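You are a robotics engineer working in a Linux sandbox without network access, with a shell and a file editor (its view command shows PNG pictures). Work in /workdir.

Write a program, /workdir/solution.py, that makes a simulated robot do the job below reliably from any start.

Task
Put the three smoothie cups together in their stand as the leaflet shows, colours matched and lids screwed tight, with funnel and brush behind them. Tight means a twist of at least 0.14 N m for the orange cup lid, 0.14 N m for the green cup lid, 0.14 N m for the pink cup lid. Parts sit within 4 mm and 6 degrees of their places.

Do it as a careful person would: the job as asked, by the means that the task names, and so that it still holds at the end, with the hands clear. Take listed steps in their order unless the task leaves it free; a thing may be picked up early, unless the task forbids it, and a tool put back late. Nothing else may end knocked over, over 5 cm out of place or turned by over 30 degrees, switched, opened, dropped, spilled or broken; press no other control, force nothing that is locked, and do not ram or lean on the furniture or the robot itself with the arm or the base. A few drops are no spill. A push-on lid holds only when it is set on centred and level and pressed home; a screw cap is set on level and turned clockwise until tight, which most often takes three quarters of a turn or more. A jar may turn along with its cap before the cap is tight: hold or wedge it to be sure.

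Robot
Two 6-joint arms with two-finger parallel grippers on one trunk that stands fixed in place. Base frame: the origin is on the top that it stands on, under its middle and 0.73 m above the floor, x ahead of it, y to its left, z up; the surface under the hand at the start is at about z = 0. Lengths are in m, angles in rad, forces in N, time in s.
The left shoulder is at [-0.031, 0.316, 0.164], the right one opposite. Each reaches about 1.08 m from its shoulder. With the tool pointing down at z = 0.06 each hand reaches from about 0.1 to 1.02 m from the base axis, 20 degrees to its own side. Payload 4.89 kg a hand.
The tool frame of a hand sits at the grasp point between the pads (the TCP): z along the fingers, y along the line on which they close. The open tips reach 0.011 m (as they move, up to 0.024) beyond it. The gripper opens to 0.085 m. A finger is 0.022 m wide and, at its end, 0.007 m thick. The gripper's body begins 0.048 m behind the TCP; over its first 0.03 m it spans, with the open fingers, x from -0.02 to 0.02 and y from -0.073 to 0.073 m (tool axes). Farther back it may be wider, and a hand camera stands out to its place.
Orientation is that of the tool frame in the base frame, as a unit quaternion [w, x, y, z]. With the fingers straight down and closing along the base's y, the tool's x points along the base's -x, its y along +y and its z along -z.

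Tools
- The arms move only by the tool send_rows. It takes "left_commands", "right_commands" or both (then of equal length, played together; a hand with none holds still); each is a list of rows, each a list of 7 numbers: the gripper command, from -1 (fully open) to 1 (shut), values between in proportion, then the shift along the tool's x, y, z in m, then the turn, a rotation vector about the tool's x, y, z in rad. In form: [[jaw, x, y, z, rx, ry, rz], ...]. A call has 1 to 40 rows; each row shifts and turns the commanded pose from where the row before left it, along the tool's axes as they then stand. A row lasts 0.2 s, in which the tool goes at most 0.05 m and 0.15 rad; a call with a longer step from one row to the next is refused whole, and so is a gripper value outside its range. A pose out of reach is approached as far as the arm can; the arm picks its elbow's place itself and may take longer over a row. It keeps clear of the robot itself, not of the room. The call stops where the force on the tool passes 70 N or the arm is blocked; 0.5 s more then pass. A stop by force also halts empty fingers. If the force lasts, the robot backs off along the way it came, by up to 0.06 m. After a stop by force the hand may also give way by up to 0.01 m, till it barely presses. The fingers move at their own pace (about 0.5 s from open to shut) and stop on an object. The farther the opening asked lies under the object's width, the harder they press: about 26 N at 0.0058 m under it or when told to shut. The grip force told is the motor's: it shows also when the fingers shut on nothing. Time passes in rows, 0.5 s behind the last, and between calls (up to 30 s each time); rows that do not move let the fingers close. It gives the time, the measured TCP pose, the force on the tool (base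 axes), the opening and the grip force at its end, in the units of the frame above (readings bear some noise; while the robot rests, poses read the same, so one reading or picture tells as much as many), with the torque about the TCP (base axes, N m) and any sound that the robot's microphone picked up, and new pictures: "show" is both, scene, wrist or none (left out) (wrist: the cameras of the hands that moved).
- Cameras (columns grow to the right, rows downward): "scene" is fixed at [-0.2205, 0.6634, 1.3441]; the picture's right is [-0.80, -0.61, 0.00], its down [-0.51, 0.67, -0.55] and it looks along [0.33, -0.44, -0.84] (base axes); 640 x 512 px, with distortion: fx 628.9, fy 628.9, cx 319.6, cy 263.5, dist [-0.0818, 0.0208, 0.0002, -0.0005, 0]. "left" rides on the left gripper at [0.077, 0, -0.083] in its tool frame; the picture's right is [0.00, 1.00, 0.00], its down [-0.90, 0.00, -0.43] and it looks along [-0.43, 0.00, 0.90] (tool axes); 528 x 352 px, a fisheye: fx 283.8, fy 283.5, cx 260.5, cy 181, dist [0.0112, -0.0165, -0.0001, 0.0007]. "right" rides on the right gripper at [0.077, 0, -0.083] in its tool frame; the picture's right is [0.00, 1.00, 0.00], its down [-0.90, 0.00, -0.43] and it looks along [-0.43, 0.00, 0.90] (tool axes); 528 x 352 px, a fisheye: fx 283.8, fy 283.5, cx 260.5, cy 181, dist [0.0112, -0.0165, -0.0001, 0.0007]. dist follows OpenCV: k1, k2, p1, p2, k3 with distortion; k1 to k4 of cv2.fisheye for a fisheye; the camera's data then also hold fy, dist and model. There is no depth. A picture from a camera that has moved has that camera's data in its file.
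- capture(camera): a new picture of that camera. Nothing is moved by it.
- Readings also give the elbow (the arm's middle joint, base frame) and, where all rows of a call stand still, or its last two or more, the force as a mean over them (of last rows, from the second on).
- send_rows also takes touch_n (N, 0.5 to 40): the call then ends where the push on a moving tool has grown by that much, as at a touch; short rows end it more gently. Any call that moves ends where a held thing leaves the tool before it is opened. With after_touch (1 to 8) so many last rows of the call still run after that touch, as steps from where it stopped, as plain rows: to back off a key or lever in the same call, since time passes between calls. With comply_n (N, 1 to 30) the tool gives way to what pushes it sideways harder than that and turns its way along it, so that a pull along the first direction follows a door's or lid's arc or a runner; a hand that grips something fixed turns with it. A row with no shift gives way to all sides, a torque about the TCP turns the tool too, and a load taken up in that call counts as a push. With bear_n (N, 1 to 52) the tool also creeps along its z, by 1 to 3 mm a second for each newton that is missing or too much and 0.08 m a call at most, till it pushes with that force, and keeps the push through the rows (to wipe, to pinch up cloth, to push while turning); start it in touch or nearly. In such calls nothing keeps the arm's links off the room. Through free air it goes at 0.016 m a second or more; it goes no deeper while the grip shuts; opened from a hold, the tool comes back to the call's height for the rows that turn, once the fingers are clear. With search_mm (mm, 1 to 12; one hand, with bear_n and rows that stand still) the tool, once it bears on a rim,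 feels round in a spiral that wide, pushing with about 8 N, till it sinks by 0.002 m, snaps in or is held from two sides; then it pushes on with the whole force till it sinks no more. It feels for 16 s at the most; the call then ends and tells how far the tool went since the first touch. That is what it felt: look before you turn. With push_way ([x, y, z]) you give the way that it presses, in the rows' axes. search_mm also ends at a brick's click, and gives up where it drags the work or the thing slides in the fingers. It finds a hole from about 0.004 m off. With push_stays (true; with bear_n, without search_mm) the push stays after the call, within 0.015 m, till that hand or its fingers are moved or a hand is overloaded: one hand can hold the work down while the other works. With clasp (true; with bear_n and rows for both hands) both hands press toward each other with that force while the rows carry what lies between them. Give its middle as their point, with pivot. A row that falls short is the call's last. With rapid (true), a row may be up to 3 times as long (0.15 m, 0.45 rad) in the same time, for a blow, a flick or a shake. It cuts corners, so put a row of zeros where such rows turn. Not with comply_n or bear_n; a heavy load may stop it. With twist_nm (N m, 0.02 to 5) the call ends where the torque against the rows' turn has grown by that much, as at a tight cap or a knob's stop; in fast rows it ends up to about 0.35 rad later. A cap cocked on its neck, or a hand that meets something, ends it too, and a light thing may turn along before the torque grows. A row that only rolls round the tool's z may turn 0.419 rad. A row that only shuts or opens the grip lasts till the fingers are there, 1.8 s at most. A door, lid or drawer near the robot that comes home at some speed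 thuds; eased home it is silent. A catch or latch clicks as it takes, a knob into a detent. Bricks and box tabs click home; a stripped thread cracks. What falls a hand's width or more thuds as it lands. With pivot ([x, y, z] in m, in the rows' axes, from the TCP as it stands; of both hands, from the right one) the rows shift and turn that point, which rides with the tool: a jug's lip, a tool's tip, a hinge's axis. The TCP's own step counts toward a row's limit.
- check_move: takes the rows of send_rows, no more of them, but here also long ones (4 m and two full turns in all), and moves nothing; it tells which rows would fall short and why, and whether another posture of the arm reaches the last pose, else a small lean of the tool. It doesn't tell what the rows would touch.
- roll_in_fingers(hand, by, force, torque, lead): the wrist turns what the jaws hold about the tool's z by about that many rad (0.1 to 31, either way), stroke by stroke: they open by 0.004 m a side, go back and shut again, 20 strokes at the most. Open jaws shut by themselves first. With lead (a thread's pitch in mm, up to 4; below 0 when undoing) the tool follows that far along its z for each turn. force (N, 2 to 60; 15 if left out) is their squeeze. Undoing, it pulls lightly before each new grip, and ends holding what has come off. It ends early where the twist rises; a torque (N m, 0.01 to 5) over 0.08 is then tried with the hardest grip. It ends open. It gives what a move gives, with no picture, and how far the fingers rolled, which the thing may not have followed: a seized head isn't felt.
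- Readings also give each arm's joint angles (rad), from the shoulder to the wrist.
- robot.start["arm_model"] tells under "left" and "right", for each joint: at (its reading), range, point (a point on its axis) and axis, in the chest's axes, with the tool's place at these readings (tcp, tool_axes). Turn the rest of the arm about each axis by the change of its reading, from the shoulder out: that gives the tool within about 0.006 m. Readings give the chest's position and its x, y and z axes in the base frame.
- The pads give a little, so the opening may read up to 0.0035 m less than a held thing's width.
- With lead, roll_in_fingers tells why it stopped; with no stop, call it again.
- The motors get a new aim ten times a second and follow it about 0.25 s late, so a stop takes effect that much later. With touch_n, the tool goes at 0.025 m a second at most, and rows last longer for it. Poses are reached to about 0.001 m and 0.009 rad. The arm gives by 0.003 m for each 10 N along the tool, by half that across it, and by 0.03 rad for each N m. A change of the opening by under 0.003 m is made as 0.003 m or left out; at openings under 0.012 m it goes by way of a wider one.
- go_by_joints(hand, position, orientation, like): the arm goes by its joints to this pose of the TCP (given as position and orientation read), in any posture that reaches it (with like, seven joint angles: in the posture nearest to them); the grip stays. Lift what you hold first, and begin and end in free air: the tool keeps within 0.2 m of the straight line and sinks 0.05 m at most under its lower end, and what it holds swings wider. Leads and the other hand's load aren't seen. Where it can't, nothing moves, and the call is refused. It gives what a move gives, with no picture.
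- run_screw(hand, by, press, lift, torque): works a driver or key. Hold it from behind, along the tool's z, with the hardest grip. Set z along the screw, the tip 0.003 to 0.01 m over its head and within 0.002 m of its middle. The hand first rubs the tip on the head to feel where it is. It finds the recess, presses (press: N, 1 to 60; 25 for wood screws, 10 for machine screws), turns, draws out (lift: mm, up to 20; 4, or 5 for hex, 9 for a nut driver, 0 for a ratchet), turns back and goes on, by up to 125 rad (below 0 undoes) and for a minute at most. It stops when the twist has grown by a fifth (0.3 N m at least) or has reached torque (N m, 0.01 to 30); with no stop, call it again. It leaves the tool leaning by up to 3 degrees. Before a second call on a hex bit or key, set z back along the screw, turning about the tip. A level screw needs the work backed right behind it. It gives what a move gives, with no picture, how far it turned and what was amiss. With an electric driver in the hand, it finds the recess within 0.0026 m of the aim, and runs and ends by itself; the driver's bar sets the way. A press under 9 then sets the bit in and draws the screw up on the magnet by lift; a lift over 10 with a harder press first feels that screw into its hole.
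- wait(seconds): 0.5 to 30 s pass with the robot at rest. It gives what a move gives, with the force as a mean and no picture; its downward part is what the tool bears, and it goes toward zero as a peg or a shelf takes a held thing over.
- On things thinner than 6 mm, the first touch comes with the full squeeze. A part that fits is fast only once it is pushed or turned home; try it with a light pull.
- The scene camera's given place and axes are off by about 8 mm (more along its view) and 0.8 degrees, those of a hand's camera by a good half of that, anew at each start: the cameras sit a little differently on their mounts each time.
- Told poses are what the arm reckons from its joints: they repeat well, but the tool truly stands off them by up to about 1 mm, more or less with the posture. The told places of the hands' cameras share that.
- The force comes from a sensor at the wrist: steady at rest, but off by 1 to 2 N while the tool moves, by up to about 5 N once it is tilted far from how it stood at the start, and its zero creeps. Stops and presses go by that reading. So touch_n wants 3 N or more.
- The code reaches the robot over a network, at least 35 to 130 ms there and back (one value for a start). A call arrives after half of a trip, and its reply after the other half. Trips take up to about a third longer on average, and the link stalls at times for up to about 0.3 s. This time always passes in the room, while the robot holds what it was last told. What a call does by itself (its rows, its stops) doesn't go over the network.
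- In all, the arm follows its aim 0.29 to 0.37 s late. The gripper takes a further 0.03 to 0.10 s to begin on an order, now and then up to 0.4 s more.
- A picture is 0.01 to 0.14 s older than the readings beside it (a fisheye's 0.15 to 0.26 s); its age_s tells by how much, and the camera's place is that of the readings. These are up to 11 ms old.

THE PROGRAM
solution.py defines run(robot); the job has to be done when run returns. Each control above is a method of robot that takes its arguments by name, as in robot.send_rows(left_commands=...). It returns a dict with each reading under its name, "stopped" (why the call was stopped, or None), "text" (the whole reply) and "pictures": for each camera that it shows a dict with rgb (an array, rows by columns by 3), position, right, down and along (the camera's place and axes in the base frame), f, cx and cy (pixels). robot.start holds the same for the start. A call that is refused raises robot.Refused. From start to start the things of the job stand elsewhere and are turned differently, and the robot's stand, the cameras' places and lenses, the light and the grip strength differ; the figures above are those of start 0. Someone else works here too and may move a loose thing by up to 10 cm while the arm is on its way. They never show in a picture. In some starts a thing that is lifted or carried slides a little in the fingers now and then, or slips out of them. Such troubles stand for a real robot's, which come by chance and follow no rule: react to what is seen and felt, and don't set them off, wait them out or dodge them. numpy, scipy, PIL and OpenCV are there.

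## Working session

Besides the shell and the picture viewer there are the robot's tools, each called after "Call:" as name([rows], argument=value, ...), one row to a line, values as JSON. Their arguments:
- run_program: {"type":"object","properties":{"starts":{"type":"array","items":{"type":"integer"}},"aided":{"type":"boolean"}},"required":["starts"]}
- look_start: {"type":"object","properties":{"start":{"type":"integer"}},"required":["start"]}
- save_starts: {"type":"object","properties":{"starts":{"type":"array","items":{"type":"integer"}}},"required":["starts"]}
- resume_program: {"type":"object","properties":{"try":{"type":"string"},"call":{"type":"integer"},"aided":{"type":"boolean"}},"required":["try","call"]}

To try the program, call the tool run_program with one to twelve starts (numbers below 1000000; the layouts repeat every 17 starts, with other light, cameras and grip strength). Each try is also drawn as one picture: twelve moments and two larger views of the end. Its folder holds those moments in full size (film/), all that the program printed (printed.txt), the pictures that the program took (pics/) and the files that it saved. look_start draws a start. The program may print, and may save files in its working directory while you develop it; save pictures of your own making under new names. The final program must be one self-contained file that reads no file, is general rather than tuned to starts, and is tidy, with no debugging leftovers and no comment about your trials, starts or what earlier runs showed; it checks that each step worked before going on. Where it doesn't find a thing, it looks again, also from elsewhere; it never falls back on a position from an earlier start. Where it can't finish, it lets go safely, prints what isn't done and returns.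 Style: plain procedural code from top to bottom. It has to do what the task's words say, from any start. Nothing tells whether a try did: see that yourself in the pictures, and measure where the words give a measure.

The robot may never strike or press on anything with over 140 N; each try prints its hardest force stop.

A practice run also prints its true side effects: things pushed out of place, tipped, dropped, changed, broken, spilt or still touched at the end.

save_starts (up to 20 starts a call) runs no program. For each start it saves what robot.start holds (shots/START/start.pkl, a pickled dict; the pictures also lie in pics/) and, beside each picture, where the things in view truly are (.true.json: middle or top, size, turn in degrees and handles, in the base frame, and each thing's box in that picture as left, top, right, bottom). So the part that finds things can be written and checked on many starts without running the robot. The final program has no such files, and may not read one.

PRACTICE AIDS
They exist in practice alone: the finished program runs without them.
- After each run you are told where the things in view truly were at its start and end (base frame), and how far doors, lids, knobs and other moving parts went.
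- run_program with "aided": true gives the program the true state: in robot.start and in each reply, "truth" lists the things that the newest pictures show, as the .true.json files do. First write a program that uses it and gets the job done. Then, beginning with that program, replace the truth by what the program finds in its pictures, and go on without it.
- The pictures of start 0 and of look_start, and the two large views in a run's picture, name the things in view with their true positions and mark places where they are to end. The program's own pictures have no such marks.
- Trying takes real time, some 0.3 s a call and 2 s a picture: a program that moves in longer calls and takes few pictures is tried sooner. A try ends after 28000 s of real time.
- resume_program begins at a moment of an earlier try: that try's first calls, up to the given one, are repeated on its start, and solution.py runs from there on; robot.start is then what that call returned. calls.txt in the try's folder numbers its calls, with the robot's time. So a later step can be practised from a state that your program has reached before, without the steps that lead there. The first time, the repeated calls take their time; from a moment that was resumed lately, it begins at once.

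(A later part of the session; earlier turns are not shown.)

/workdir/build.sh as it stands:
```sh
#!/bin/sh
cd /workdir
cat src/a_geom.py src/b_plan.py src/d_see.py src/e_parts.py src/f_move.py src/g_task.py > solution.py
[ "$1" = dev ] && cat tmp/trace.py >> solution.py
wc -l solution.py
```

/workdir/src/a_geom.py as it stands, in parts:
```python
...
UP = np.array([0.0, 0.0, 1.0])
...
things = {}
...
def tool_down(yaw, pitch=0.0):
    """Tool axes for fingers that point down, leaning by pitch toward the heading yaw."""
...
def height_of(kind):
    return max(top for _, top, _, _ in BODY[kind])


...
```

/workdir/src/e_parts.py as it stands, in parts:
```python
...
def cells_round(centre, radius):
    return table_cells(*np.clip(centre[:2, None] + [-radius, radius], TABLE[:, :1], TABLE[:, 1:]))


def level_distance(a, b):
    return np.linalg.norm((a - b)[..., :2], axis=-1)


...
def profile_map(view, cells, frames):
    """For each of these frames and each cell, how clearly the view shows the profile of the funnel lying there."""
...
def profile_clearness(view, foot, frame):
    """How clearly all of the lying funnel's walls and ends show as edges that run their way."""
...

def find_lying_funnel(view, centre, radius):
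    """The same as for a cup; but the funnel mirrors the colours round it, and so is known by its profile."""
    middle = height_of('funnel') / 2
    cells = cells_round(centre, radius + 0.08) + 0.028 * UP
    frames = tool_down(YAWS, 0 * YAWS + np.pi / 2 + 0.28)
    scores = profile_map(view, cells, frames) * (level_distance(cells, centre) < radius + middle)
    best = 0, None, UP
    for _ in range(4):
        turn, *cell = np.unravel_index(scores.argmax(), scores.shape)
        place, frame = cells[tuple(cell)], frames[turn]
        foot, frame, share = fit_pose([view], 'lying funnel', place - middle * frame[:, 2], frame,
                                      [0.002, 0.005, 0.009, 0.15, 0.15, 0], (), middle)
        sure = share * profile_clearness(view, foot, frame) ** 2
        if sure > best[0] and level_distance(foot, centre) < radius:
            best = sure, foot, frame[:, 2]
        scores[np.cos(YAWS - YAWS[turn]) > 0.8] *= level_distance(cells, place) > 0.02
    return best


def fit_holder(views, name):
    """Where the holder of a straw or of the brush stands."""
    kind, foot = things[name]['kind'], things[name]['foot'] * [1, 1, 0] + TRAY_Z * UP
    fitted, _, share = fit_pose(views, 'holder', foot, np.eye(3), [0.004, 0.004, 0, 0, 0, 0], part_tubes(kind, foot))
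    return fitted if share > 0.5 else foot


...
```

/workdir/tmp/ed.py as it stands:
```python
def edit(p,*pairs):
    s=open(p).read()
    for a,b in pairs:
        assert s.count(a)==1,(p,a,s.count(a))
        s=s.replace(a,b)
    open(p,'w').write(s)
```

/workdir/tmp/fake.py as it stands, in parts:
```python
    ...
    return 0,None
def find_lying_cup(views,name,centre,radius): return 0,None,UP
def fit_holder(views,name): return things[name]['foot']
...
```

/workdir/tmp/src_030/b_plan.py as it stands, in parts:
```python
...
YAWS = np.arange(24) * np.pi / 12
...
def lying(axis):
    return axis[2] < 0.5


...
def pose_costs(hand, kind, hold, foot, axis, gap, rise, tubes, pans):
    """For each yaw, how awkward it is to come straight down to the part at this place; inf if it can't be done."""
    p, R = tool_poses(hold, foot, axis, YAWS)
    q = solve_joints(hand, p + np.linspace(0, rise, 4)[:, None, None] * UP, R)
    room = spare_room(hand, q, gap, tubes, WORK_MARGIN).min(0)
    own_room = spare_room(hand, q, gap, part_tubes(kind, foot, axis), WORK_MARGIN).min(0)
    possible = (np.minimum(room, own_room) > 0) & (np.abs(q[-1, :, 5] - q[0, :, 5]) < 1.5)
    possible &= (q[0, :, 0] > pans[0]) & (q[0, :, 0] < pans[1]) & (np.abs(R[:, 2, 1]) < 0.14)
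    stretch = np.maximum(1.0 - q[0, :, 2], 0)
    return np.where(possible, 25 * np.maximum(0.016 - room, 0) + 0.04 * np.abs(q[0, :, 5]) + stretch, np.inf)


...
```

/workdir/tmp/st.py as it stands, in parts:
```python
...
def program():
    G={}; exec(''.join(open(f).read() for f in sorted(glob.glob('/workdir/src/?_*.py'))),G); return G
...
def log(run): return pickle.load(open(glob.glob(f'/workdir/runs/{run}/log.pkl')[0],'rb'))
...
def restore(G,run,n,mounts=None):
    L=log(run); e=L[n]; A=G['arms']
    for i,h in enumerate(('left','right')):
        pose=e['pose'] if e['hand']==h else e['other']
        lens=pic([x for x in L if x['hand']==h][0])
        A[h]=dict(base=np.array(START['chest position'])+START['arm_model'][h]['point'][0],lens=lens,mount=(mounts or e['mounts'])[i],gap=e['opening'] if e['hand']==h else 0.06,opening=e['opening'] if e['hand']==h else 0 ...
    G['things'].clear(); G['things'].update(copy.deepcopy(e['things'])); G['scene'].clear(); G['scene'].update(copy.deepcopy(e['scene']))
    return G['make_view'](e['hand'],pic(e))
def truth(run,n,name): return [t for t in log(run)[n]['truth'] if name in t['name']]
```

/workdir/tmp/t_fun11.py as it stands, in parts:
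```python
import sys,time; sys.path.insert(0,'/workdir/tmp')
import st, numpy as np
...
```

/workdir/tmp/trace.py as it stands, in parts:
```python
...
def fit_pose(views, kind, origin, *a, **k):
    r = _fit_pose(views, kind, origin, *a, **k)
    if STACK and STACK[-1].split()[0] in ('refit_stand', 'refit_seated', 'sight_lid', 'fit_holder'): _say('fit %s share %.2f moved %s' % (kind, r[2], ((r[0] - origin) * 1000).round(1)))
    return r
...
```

```bash
cd /workdir && cat > tmp/e36.py <<'E'
import sys; sys.path.insert(0,'/workdir/tmp')
from ed import edit
edit('src/b_plan.py',
("""    possible &= (q[0, :, 0] > pans[0]) & (q[0, :, 0] < pans[1]) & (np.abs(R[:, 2, 1]) < 0.14)
    stretch = np.maximum(1.0 - q[0, :, 2], 0)
    return np.where(possible, 25 * np.maximum(0.016 - room, 0) + 0.04 * np.abs(q[0, :, 5]) + stretch, np.inf)
""","""    stretch, slant = np.maximum(1.0 - q[0, :, 2], 0), np.abs(R[:, 2, 1])
    possible &= (q[0, :, 0] > pans[0]) & (q[0, :, 0] < pans[1]) & (slant < 0.5)
    return np.where(possible, 25 * np.maximum(0.016 - room, 0) + 0.04 * np.abs(q[0, :, 5]) + stretch + 2 * slant, np.inf)
"""))
E
python3 tmp/e36.py; OMP_NUM_THREADS=1 python3 tmp/t_fun11.py; sed -i 's/^def find_lying_cup(views,name,centre,radius): return 0,None,UP/&\ndef find_lying_funnel(view,centre,radius): return 0,None,UP/' tmp/fake.py; grep -n "^#" runs/030_start138/calls.txt | head -3; sed -n 44,52p runs/030_start138/calls.txt | cut -c1-150; sed -n 50,56p runs/030_start135/calls.txt | cut -c1-150
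```

```text
orange lid [ 0.31  -0.231  0.   ]; green lid [ 0.325 -0.022  0.005]; pink lid [ 0.385 -0.134  0.005]; orange straw [ 0.221 -0.015  0.005]; green straw [ 0.211 -0.154  0.005]; pink straw [ 0.216 -0.084  0.005]; orange cup [0.405 0.515 0.005]; green cup [0.421 0.416 0.005]; pink cup [0.392 0.621 0.005]; brush [ 0.206 -0.224  0.005]; funnel [0.262 0.45  0.023]; first grid [0.305 0.495 0.005]; second grid [0.305 0.626 0.005]; third grid [0.145 0.585 0.   ]; 
all left  0.50:0/5 -0.50:0/9 0.60:0/5 -0.60:0/9 0.75:0/5 -0.75:0/8 1.00:0/2 -1.00:0/5 1.25:1/0 -1.25:1/1 1.50:1/0 -1.50:1/0
all right  0.50:0/8 -0.50:0/7 0.60:0/8 -0.60:0/7 0.75:0/7 -0.75:0/5 1.00:0/2 -1.00:0/3 1.25:0/0 -1.25:0/0 1.50:0/0 -1.50:0/0
no grid left  0.50:0/5 -0.50:0/9 0.60:0/5 -0.60:0/9 0.75:0/5 -0.75:0/8 1.00:0/2 -1.00:0/5 1.25:1/0 -1.25:1/1 1.50:1/0 -1.50:1/0
no grid right  0.50:0/8 -0.50:0/7 0.60:0/8 -0.60:0/7 0.75:0/7 -0.75:0/5 1.00:0/2 -1.00:0/3 1.25:0/0 -1.25:0/0 1.50:0/0 -1.50:0/0
none left  0.50:0/7 -0.50:0/11 0.60:0/6 -0.60:0/11 0.75:0/6 -0.75:0/12 1.00:0/5 -1.00:0/12 1.25:1/0 -1.25:1/9 1.50:1/0 -1.50:1/7
none right  0.50:0/9 -0.50:0/7 0.60:0/9 -0.60:0/7 0.75:0/8 -0.75:0/6 1.00:0/8 -1.00:0/6 1.25:0/0 -1.25:0/0 1.50:0/0 -1.50:0/0
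[0.247, 0.473, 0.029]  9 5 6 6 2 1 0 0 5 10 10 9
[0.25, 0.3, 0.028]  10 10 8 4 1 0 3 8 9 10 10 9
[0.33, 0.35, 0.028]  10 7 6 6 6 2 3 8 9 10 10 10
[0.27, 0.16, 0.028]  10 10 10 10 6 6 10 10 8 10 10 10
44 103.5 s capture
45 104.8 s send_rows
46 106.7 s send_rows
47 108.4 s send_rows
48 109.5 s send_rows
49 110.7 s send_rows
50 110.8 s capture
51 112.9 s send_rows
52 114.2 s send_rows
50 118.5 s send_rows
51 120.4 s send_rows
52 121.6 s send_rows
53 122.8 s send_rows
54 122.9 s capture
55 124.7 s send_rows
56 126.1 s send_rows
```

```bash
cd /workdir && OMP_NUM_THREADS=1 python3 tmp/resume.py 030_start138 14 "find_again(robot,'funnel',arms['left']['pose'][0],look(robot,'left'));;print(seat_part(robot,'funnel'))"
```

```text
1622 solution.py
```

Call:
resume_program(try="030_start138", call=50, aided=true)

```text
start 138: the program ran to its end; ended at 190 s after 44 calls; force stops 0; side effects: none; picture: runs/031_start138/film.png
truly, at the start (base frame, m): smoothie cup stand middle [0.247, -0.002, 0.026], turned -93.0 degrees; orange smoothie cup middle [0.39, 0.294, 0.063], turned 87.0 degrees; mixing grid middle [0.305, 0.425, 0.021], turned -90.0 degrees; orange smoothie straw middle [0.225, -0.233, 0.091], turned -92.0 degrees; green smoothie cup middle [0.413, 0.196, 0.063], turned -79.0 degrees; mixing grid middle [0.089, 0.254, 0.016], turned 61.0 degrees; green smoothie straw middle [0.221, -0.373, 0.091], turned -92.0 degrees; pink smoothie cup middle [0.405, 0.415, 0.063], turned -90.0 degrees; mixing grid middle [0.305, 0.295, 0.021], turned -90.0 degrees; pink smoothie straw middle [0.223, -0.303, 0.091], turned -92.0 degrees; filling funnel middle [0.25, 0.215, 0.032], turned -90.0 degrees; straw brush middle [0.219, -0.443,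 0.082], turned -92.0 degrees; orange cup lid middle [0.338, -0.458, 0.024], turned -150.0 degrees; green cup lid middle [0.33, -0.237, 0.024], turned -92.0 degrees; pink cup lid middle [0.377, -0.343, 0.024], turned -92.0 degrees; smoothie cup parts tray middle [0.33, 0.315, 0.005], turned -90.0 degrees
truly, at the end (base frame, m): smoothie cup stand middle [0.247, -0.002, 0.026], turned -93.0 degrees; orange smoothie cup middle [0.39, 0.294, 0.063], turned 87.0 degrees; mixing grid middle [0.305, 0.425, 0.021], turned -90.0 degrees; orange smoothie straw middle [0.225, -0.233, 0.091], turned -92.0 degrees; green smoothie cup middle [0.413, 0.196, 0.063], turned -79.0 degrees; green smoothie straw middle [0.221, -0.373, 0.091], turned -92.0 degrees; pink smoothie cup middle [0.405, 0.415, 0.063], turned -90.0 degrees; mixing grid middle [0.305, 0.295, 0.021], turned -90.0 degrees; pink smoothie straw middle [0.223, -0.303, 0.091], turned -92.0 degrees; filling funnel middle [0.302, 0.04, 0.042], turned -157.0 degrees; straw brush middle [0.219, -0.443, 0.082], turned -92.0 degrees; orange cup lid middle [0.338, -0.458, 0.024], turned -150.0 degrees; green cup lid middle [0.33, -0.237, 0.024], turned -92.0 degrees; pink cup lid middle [0.377, -0.343, 0.024], turned -92.0 degrees; juicing machine fittings tray middle [0.568, -0.318, 0.745], turned 90.0 degrees; juicing machine parts tray middle [0.568, 0.318, 0.745], turned 90.0 degrees
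left
t 190 calls 44 views 10 again:funnel:True
```

```bash
cd /workdir && OMP_NUM_THREADS=1 python3 tmp/resume.py 030_start130 15 "find_again(robot,'funnel',arms['left']['pose'][0],look(robot,'left'));;print(seat_part(robot,'funnel'))"
```

```text
1622 solution.py
```

Call:
resume_program(try="030_start130", call=52, aided=true)

```text
start 130: the program ran to its end; ended at 195 s after 48 calls; force stops 0; side effects: none; picture: runs/032_start130/film.png
truly, at the start (base frame, m): smoothie cup stand middle [0.302, 0.204, 0.026], turned -91.0 degrees; orange smoothie cup middle [0.405, 0.515, 0.063], turned -90.0 degrees; mixing grid middle [0.305, 0.625, 0.021], turned -90.0 degrees; orange smoothie straw middle [0.221, -0.015, 0.091], turned -94.0 degrees; green smoothie cup middle [0.421, 0.416, 0.063], turned -3.0 degrees; mixing grid middle [0.145, 0.584, 0.016], turned -8.0 degrees; green smoothie straw middle [0.211, -0.154, 0.091], turned -94.0 degrees; pink smoothie cup middle [0.392, 0.621, 0.063], turned 94.0 degrees; mixing grid middle [0.305, 0.495, 0.021], turned -90.0 degrees; pink smoothie straw middle [0.216, -0.084, 0.091], turned -94.0 degrees; filling funnel middle [0.289, 0.402, 0.032], turned 165.0 degrees; straw brush middle [0.206, -0.224, 0.082], turned -94.0 degrees; orange cup lid middle [0.311, -0.231, 0.024], turned -94.0 degrees; green cup lid middle [0.326, -0.022, 0.024], turned -94.0 degrees; pink cup lid middle [0.385, -0.134, 0.024], turned -138.0 degrees; smoothie cup parts tray middle [0.33, 0.515, 0.005], turned -90.0 degrees
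truly, at the end (base frame, m): smoothie cup stand middle [0.302, 0.204, 0.026], turned -91.0 degrees; orange smoothie cup middle [0.405, 0.515, 0.063], turned -90.0 degrees; mixing grid middle [0.305, 0.625, 0.021], turned -90.0 degrees; orange smoothie straw middle [0.221, -0.015, 0.091], turned -94.0 degrees; green smoothie cup middle [0.421, 0.416, 0.063], turned -3.0 degrees; mixing grid middle [0.145, 0.584, 0.016], turned -8.0 degrees; green smoothie straw middle [0.211, -0.154, 0.091], turned -94.0 degrees; pink smoothie cup middle [0.392, 0.621, 0.063], turned 94.0 degrees; mixing grid middle [0.305, 0.495, 0.021], turned -90.0 degrees; pink smoothie straw middle [0.216, -0.084, 0.091], turned -94.0 degrees; filling funnel middle [0.356, 0.247, 0.042], turned 119.0 degrees; straw brush middle [0.206, -0.224, 0.082], turned -94.0 degrees; orange cup lid middle [0.311, -0.231, 0.024], turned -94.0 degrees; green cup lid middle [0.326, -0.022, 0.024], turned -94.0 degrees; pink cup lid middle [0.385, -0.134, 0.024], turned -138.0 degrees; smoothie cup leaflet middle [0.606, 0.205, 0.133], turned -90.0 degrees
left
t 195 calls 48 views 12 again:funnel:True | take@shift_part funnel | slid:funnel:[1, 0, 4]
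```

```bash
cd /workdir && OMP_NUM_THREADS=1 python3 tmp/resume.py 030_start135 15 "find_again(robot,'funnel',arms['left']['pose'][0],look(robot,'left'));;print(seat_part(robot,'funnel'))"
```

```text
1622 solution.py
```

Call:
resume_program(try="030_start135", call=54, aided=true)

```text
start 135: the program ran to its end; ended at 202 s after 44 calls; force stops 0; side effects: none; picture: runs/033_start135/film.png
truly, at the start (base frame, m): smoothie cup stand middle [0.225, 0.11, 0.026], turned -96.0 degrees; orange smoothie cup middle [0.362, 0.438, 0.063], turned -91.0 degrees; mixing grid middle [0.275, 0.502, 0.021], turned 86.0 degrees; orange smoothie straw middle [0.19, -0.116, 0.091], turned -94.0 degrees; green smoothie cup middle [0.361, 0.338, 0.063], turned -91.0 degrees; mixing grid middle [0.198, 0.485, 0.021], turned -91.0 degrees; green smoothie straw middle [0.179, -0.256, 0.091], turned -94.0 degrees; pink smoothie cup middle [0.364, 0.538, 0.063], turned -91.0 degrees; mixing grid middle [0.259, 0.403, 0.021], turned -179.0 degrees; pink smoothie straw middle [0.185, -0.186, 0.091], turned -94.0 degrees; filling funnel middle [0.232, 0.322, 0.032], turned 118.0 degrees; straw brush middle [0.174, -0.325, 0.082], turned -94.0 degrees; orange cup lid middle [0.279, -0.333, 0.024], turned -94.0 degrees; green cup lid middle [0.295, -0.124, 0.024], turned -94.0 degrees; pink cup lid middle [0.336, -0.232, 0.024], turned -94.0 degrees; smoothie cup fittings tray middle [0.277, -0.228, 0.025], turned -94.0 degrees
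truly, at the end (base frame, m): smoothie cup stand middle [0.225, 0.11, 0.026], turned -96.0 degrees; orange smoothie cup middle [0.362, 0.438, 0.063], turned -91.0 degrees; mixing grid middle [0.275, 0.502, 0.021], turned 86.0 degrees; orange smoothie straw middle [0.19, -0.116, 0.091], turned -94.0 degrees; green smoothie cup middle [0.361, 0.338, 0.063], turned -91.0 degrees; mixing grid middle [0.198, 0.485, 0.021], turned -91.0 degrees; green smoothie straw middle [0.179, -0.256, 0.091], turned -94.0 degrees; pink smoothie cup middle [0.364, 0.538, 0.063], turned -91.0 degrees; mixing grid middle [0.259, 0.403, 0.021], turned -179.0 degrees; pink smoothie straw middle [0.185, -0.186, 0.091], turned -94.0 degrees; filling funnel middle [0.283, 0.149, 0.042], turned 60.0 degrees; straw brush middle [0.174, -0.325, 0.082], turned -94.0 degrees; orange cup lid middle [0.279, -0.333, 0.024], turned -94.0 degrees; green cup lid middle [0.295, -0.124, 0.024], turned -94.0 degrees; pink cup lid middle [0.336, -0.232, 0.024], turned -94.0 degrees; smoothie cup leaflet middle [0.555, 0.14, 0.133], turned -87.0 degrees
left
t 202 calls 44 views 10 again:funnel:True
```

```bash
cd /workdir && grep -v "^ *\(travel\|look_at\|look_for\)" runs/032_start130/trace.txt | cut -c1-190 | head -60
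```

```text
#1 t122 l x2  at [0.2898, 0.4027, 0.1102] err [0.0, 0.0, 0.0] F [-0.4, 0.6, -1.3] gap 0.0804  
VIEW 0
find_again funnel [0.2898 0.4027 0.1102] view0
    find_part (view0) funnel [0.2898 0.4027 0.1102] 0.130 -> (0.162,[0.2563 0.4677 0.0000])  0.3s
    find_lying_funnel view0 [0.2898 0.4027 0.1102] 0.130 -> (0.319,[0.2614 0.4510 0.0225],[-0.4932 0.8365 0.2387])  1.0s
find_again  -> True  1.3s
seat_part funnel
  shift_part funnel ([0.2882 0.4019 0.0050])
    plan_transfer funnel [0.2882 0.4019 0.0050] 0 () -> ((left,-1.250,5.760,5.236),M)  0.1s
    take funnel left -1.250 5.760
        #3 t127 l x11  at [0.2397, 0.4976, 0.1328] err [0.9, 0.3, 0.3] F [-1.4, 0.3, -0.4] gap 0.0804  
      #4 t128 l x2  at [0.2396, 0.4977, 0.1328] err [0.8, 0.4, 0.3] F [-1.3, -0.2, -0.6] gap 0.0804  
      VIEW 1
      find_part (view1) funnel [0.2614 0.4510 0.0225] 0.012 -> (0.004,[0.2628 0.4687 0.0000])  0.1s
      find_lying_funnel view1 [0.2614 0.4510 0.0225] 0.012 -> (0,None,[0.0000 0.0000 1.0000])  0.8s
      find_again funnel [0.2614 0.4510 0.0225] view1
          find_part (view1) funnel [0.2614 0.4510 0.0225] 0.130 -> (0.127,[0.2396 0.4997 0.0050])  0.3s
          find_lying_funnel view1 [0.2614 0.4510 0.0225] 0.130 -> (0.058,[0.2757 0.5192 0.0193],[0.3598 -0.8619 0.3574])  0.8s
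              #6 t133 l x10  at [0.2604, 0.4155, 0.2121] err [-1.0, -0.5, 0.3] F [0.5, 0.6, -1.8] gap 0.0804  
            #7 t134 l x2  at [0.2614, 0.4151, 0.212] err [0.0, -0.9, 0.2] F [0.2, 0.2, -1.5] gap 0.0852  
            VIEW 2
          find_part (view2) funnel [0.2614 0.4510 0.0000] 0.220 -> (0.158,[0.2733 0.4701 0.0000])  0.4s
          find_lying_funnel view2 [0.2614 0.4510 0.0000] 0.220 -> (0.308,[0.2602 0.4501 0.0223],[-0.4863 0.8327 0.2648])  0.8s
      find_again  -> True  2.4s
    take  -> False  3.3s
    plan_transfer funnel [0.2882 0.4019 0.0050] 0 ((left,-1.250,5.760)) -> ((left,-1.250,5.760,5.236),M)  0.1s
    take funnel left -1.250 5.760
        #9 t138 l x10  at [0.2379, 0.4965, 0.1332] err [-0.3, 0.5, -0.5] F [-1.5, 0.2, 0.2] gap 0.0804  
      #10 t140 l x2  at [0.2379, 0.4964, 0.1332] err [-0.3, 0.4, -0.5] F [-1.3, 0.1, 0.3] gap 0.0804  
      VIEW 3
      find_part (view3) funnel [0.2602 0.4501 0.0223] 0.012 -> (0.004,[0.2535 0.4608 0.0000])  0.1s
      find_lying_funnel view3 [0.2602 0.4501 0.0223] 0.012 -> (0.233,[0.2607 0.4510 0.0244],[-0.4939 0.8385 0.2300])  0.8s
      find_part (view3) first grid [0.3045 0.4950 0.0050] 0.012 -> (0,None)  0.0s
      #12 t142 l x1  at [0.2375, 0.4972, 0.134] err [-0.5, -0.2, -0.0] F [-2.5, -0.4, 1.5] gap 0.0804  
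      #13 t146 l x19 touch_n at [0.2382, 0.4968, 0.0437] err [0.2, -0.6, -0.3] F [-1.2, 0.2, 0.1] gap 0.0804  
      #14 t148 l x2  at [0.2379, 0.4971, 0.0431] err [-0.1, -0.3, -0.9] F [-1.8, -0.1, 1.0] gap 0.0573  
      VIEW 4
      fit_held (view4) funnel ([-0.0490 -0.0003 0.0244],[0.9471 0.0024 -0.3209]) (0.004,0.004,0,0,0,0) 0 ((0.221,-0.015,0.005,0.000,0.000,1.000,0.045),(0.221,-0.015,0.005,0.000,0.000,1.000,0
      #16 t149 l x2  at [0.2382, 0.4968, 0.0735] err [0.3, -0.3, 0.4] F [-1.5, -0.6, 0.1] gap 0.0567  
    take  -> True  1.0s
    set_down funnel left [0.2882 0.4019 0.0050] 5.236
        #17 t154 l x19  at [0.2926, 0.3948, 0.0786] err [0.4, -0.1, -0.6] F [-1.2, 0.6, -0.1] gap 0.0567  
      #18 t155 l x2  at [0.2925, 0.3947, 0.0789] err [0.3, -0.2, -0.3] F [-1.3, 0.5, -0.3] gap 0.0567  
      VIEW 5
        fit_held (view5) funnel ([-0.0488 0.0001 0.0250],[0.9471 0.0024 -0.3209]) (0.001,0.001,0,0,0.010,0) 0.051 -> (0.549,([-0.0485 -0.0002 0.0259],[0.9447 0.0024 -0.3280]))  0.0s
        fit_held (view5) funnel ([-0.0485 -0.0002 0.0259],[0.9447 0.0024 -0.3280]) (0.003,0.000,0.015,0,0.160,0) 0.051 -> (0.790,([-0.0477 -0.0003 0.0291],[0.9156 0.0024 -0.4021]))  0.1s
      carried_hold (view5) funnel ([-0.0488 0.0001 0.0250],[0.9471 0.0024 -0.3209]) -> ([-0.0477 -0.0003 0.0291],[0.9156 0.0024 -0.4021])  0.2s
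      lower left [0.2882 0.4019 0.0050] 0 5.236
        #20 t156 l x1  at [0.2924, 0.3948, 0.0686] err [0.2, -0.8, 0.2] F [-1.4, 0.7, -0.9] gap 0.0567  
        #21 t157 l x3 touch_n at [0.2922, 0.3952, 0.0611] err [-0.0, -0.4, 6.7] F [-1.2, 1.4, 0.4] gap 0.0567 stopped in row 3 (left hand): the force on the tool changed by as much as was as
      lower  -> True  0.0s
      #22 t159 l x2  at [0.2922, 0.3952, 0.061] err [0.0, 0.0, -0.1] F [-0.9, 1.1, 0.0] gap 0.0699  
      #23 t160 l x2  at [0.2914, 0.3954, 0.107] err [-0.8, 0.2, -0.1] F [-1.1, 0.9, -0.1] gap 0.0699  
    set_down  -> None  0.2s
    #24 t161 l x2  at [0.2915, 0.3954, 0.1068] err [-0.7, 0.2, -0.3] F [-0.9, 1.2, 0.0] gap 0.0699  
    VIEW 6
    find_again funnel [0.2882 0.4019 0.0050] view6
        find_part (view6) funnel [0.2882 0.4019 0.0050] 0.130 -> (0.477,[0.2885 0.4020 0.0050])  0.1s
    find_again  -> True  0.1s
  shift_part  -> True  5.2s
```

View /workdir/runs/032_start130/film.png

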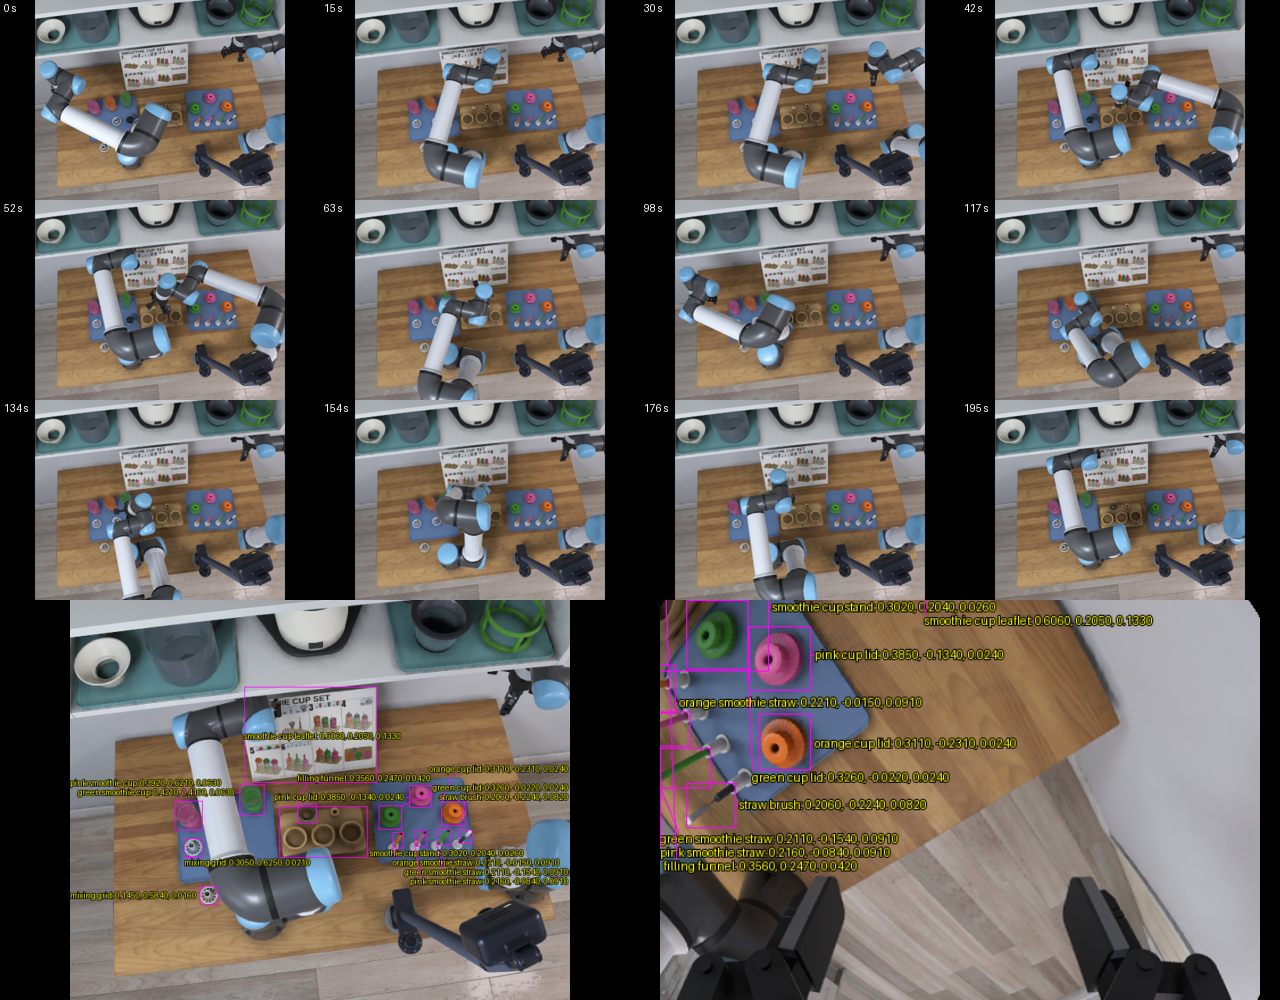

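```bash
cd /workdir && cat > tmp/e37.py <<'E'
import sys; sys.path.insert(0,'/workdir/tmp')
s=open('src/e_parts.py').read(); a=s.index('def find_lying_funnel'); b=s.index('def fit_holder')
s=s[:a]+'''def find_lying_funnel(view, centre, radius):
    """The same as for a cup; but the funnel mirrors the colours round it, and so is known by its profile."""
    middle, foot, axis = height_of('funnel') / 2, things['funnel']['foot'], things['funnel']['axis']
    guesses = []
    if foot is not None and lying(axis):
        guesses.append((foot + middle * axis, tool_down(np.arctan2(axis[1], axis[0]), np.arccos(-axis[2]))))
    cells = cells_round(centre, radius + 0.08) + 0.028 * UP
    frames = tool_down(YAWS, 0 * YAWS + np.pi / 2 + 0.28)
    scores = profile_map(view, cells, frames) * (level_distance(cells, centre) < radius + middle)
    for _ in range(4):
        turn, row, column = np.unravel_index(scores.argmax(), scores.shape)
        guesses.append((cells[row, column], frames[turn]))
        scores[np.cos(YAWS - YAWS[turn]) > 0.8] *= level_distance(cells, cells[row, column]) > 0.02
    best = 0, None, UP
    for place, frame in guesses:
        foot, frame, share = fit_pose([view], 'lying funnel', place - middle * frame[:, 2], frame,
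                                      [0.002, 0.005, 0.009, 0.15, 0.15, 0], (), middle)
        sure = share * profile_clearness(view, foot, frame) ** 2
        if sure > best[0] and level_distance(foot, centre) < radius:
            best = sure, foot, frame[:, 2]
    return best


'''+s[b:]
open('src/e_parts.py','w').write(s)
E
python3 tmp/e37.py && cat > tmp/t_fun13.py <<'E'
import sys,time; sys.path.insert(0,'/workdir/tmp')
import st, numpy as np
G=st.program()
for run in ('032_start130','031_start138','033_start135'):
    L=st.log(run)
    for n,e in enumerate(L):
        if 'shift_part funnel/take funnel' in e['tag'] and e['opening']>0.07 and e['things']['funnel']['foot'] is not None:
            G['scene'].clear()
            try: v=st.restore(G,run,n)
            except IndexError:
                st.log(run).append(dict([x for x in st.log('030_'+run[4:]) if x['hand']!=e['hand']][0],tag='')); v=st.restore(G,run,n)
            print(run,n,G['find_lying_funnel'](v,G['things']['funnel']['foot'],0.012),st.truth(run,n,'funnel')[0]['centre'])
E
OMP_NUM_THREADS=1 python3 tmp/t_fun13.py; ./build.sh dev
```

```text
032_start130 1 (np.float64(0.26654335478064206), array([0.26029713, 0.45119672, 0.02394813]), array([-0.48104179,  0.84130507,  0.24658584])) [0.247, 0.473, 0.029]
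032_start130 3 (np.float64(0.27288825660409843), array([0.26062423, 0.45132192, 0.02445677]), array([-0.49174824,  0.83635236,  0.24227752])) [0.247, 0.473, 0.029]
031_start138 1 (np.float64(0.24741540738397136), array([0.27576793, 0.1334252 , 0.02280128]), array([-0.17186038,  0.95520538,  0.24092882])) [0.272, 0.159, 0.028]
033_start135 1 (np.float64(0.3360416058289244), array([0.21460445, 0.25112097, 0.01812407]), array([-0.11446745,  0.90033709,  0.41986942])) [0.212, 0.276, 0.027]
1693 solution.py
```

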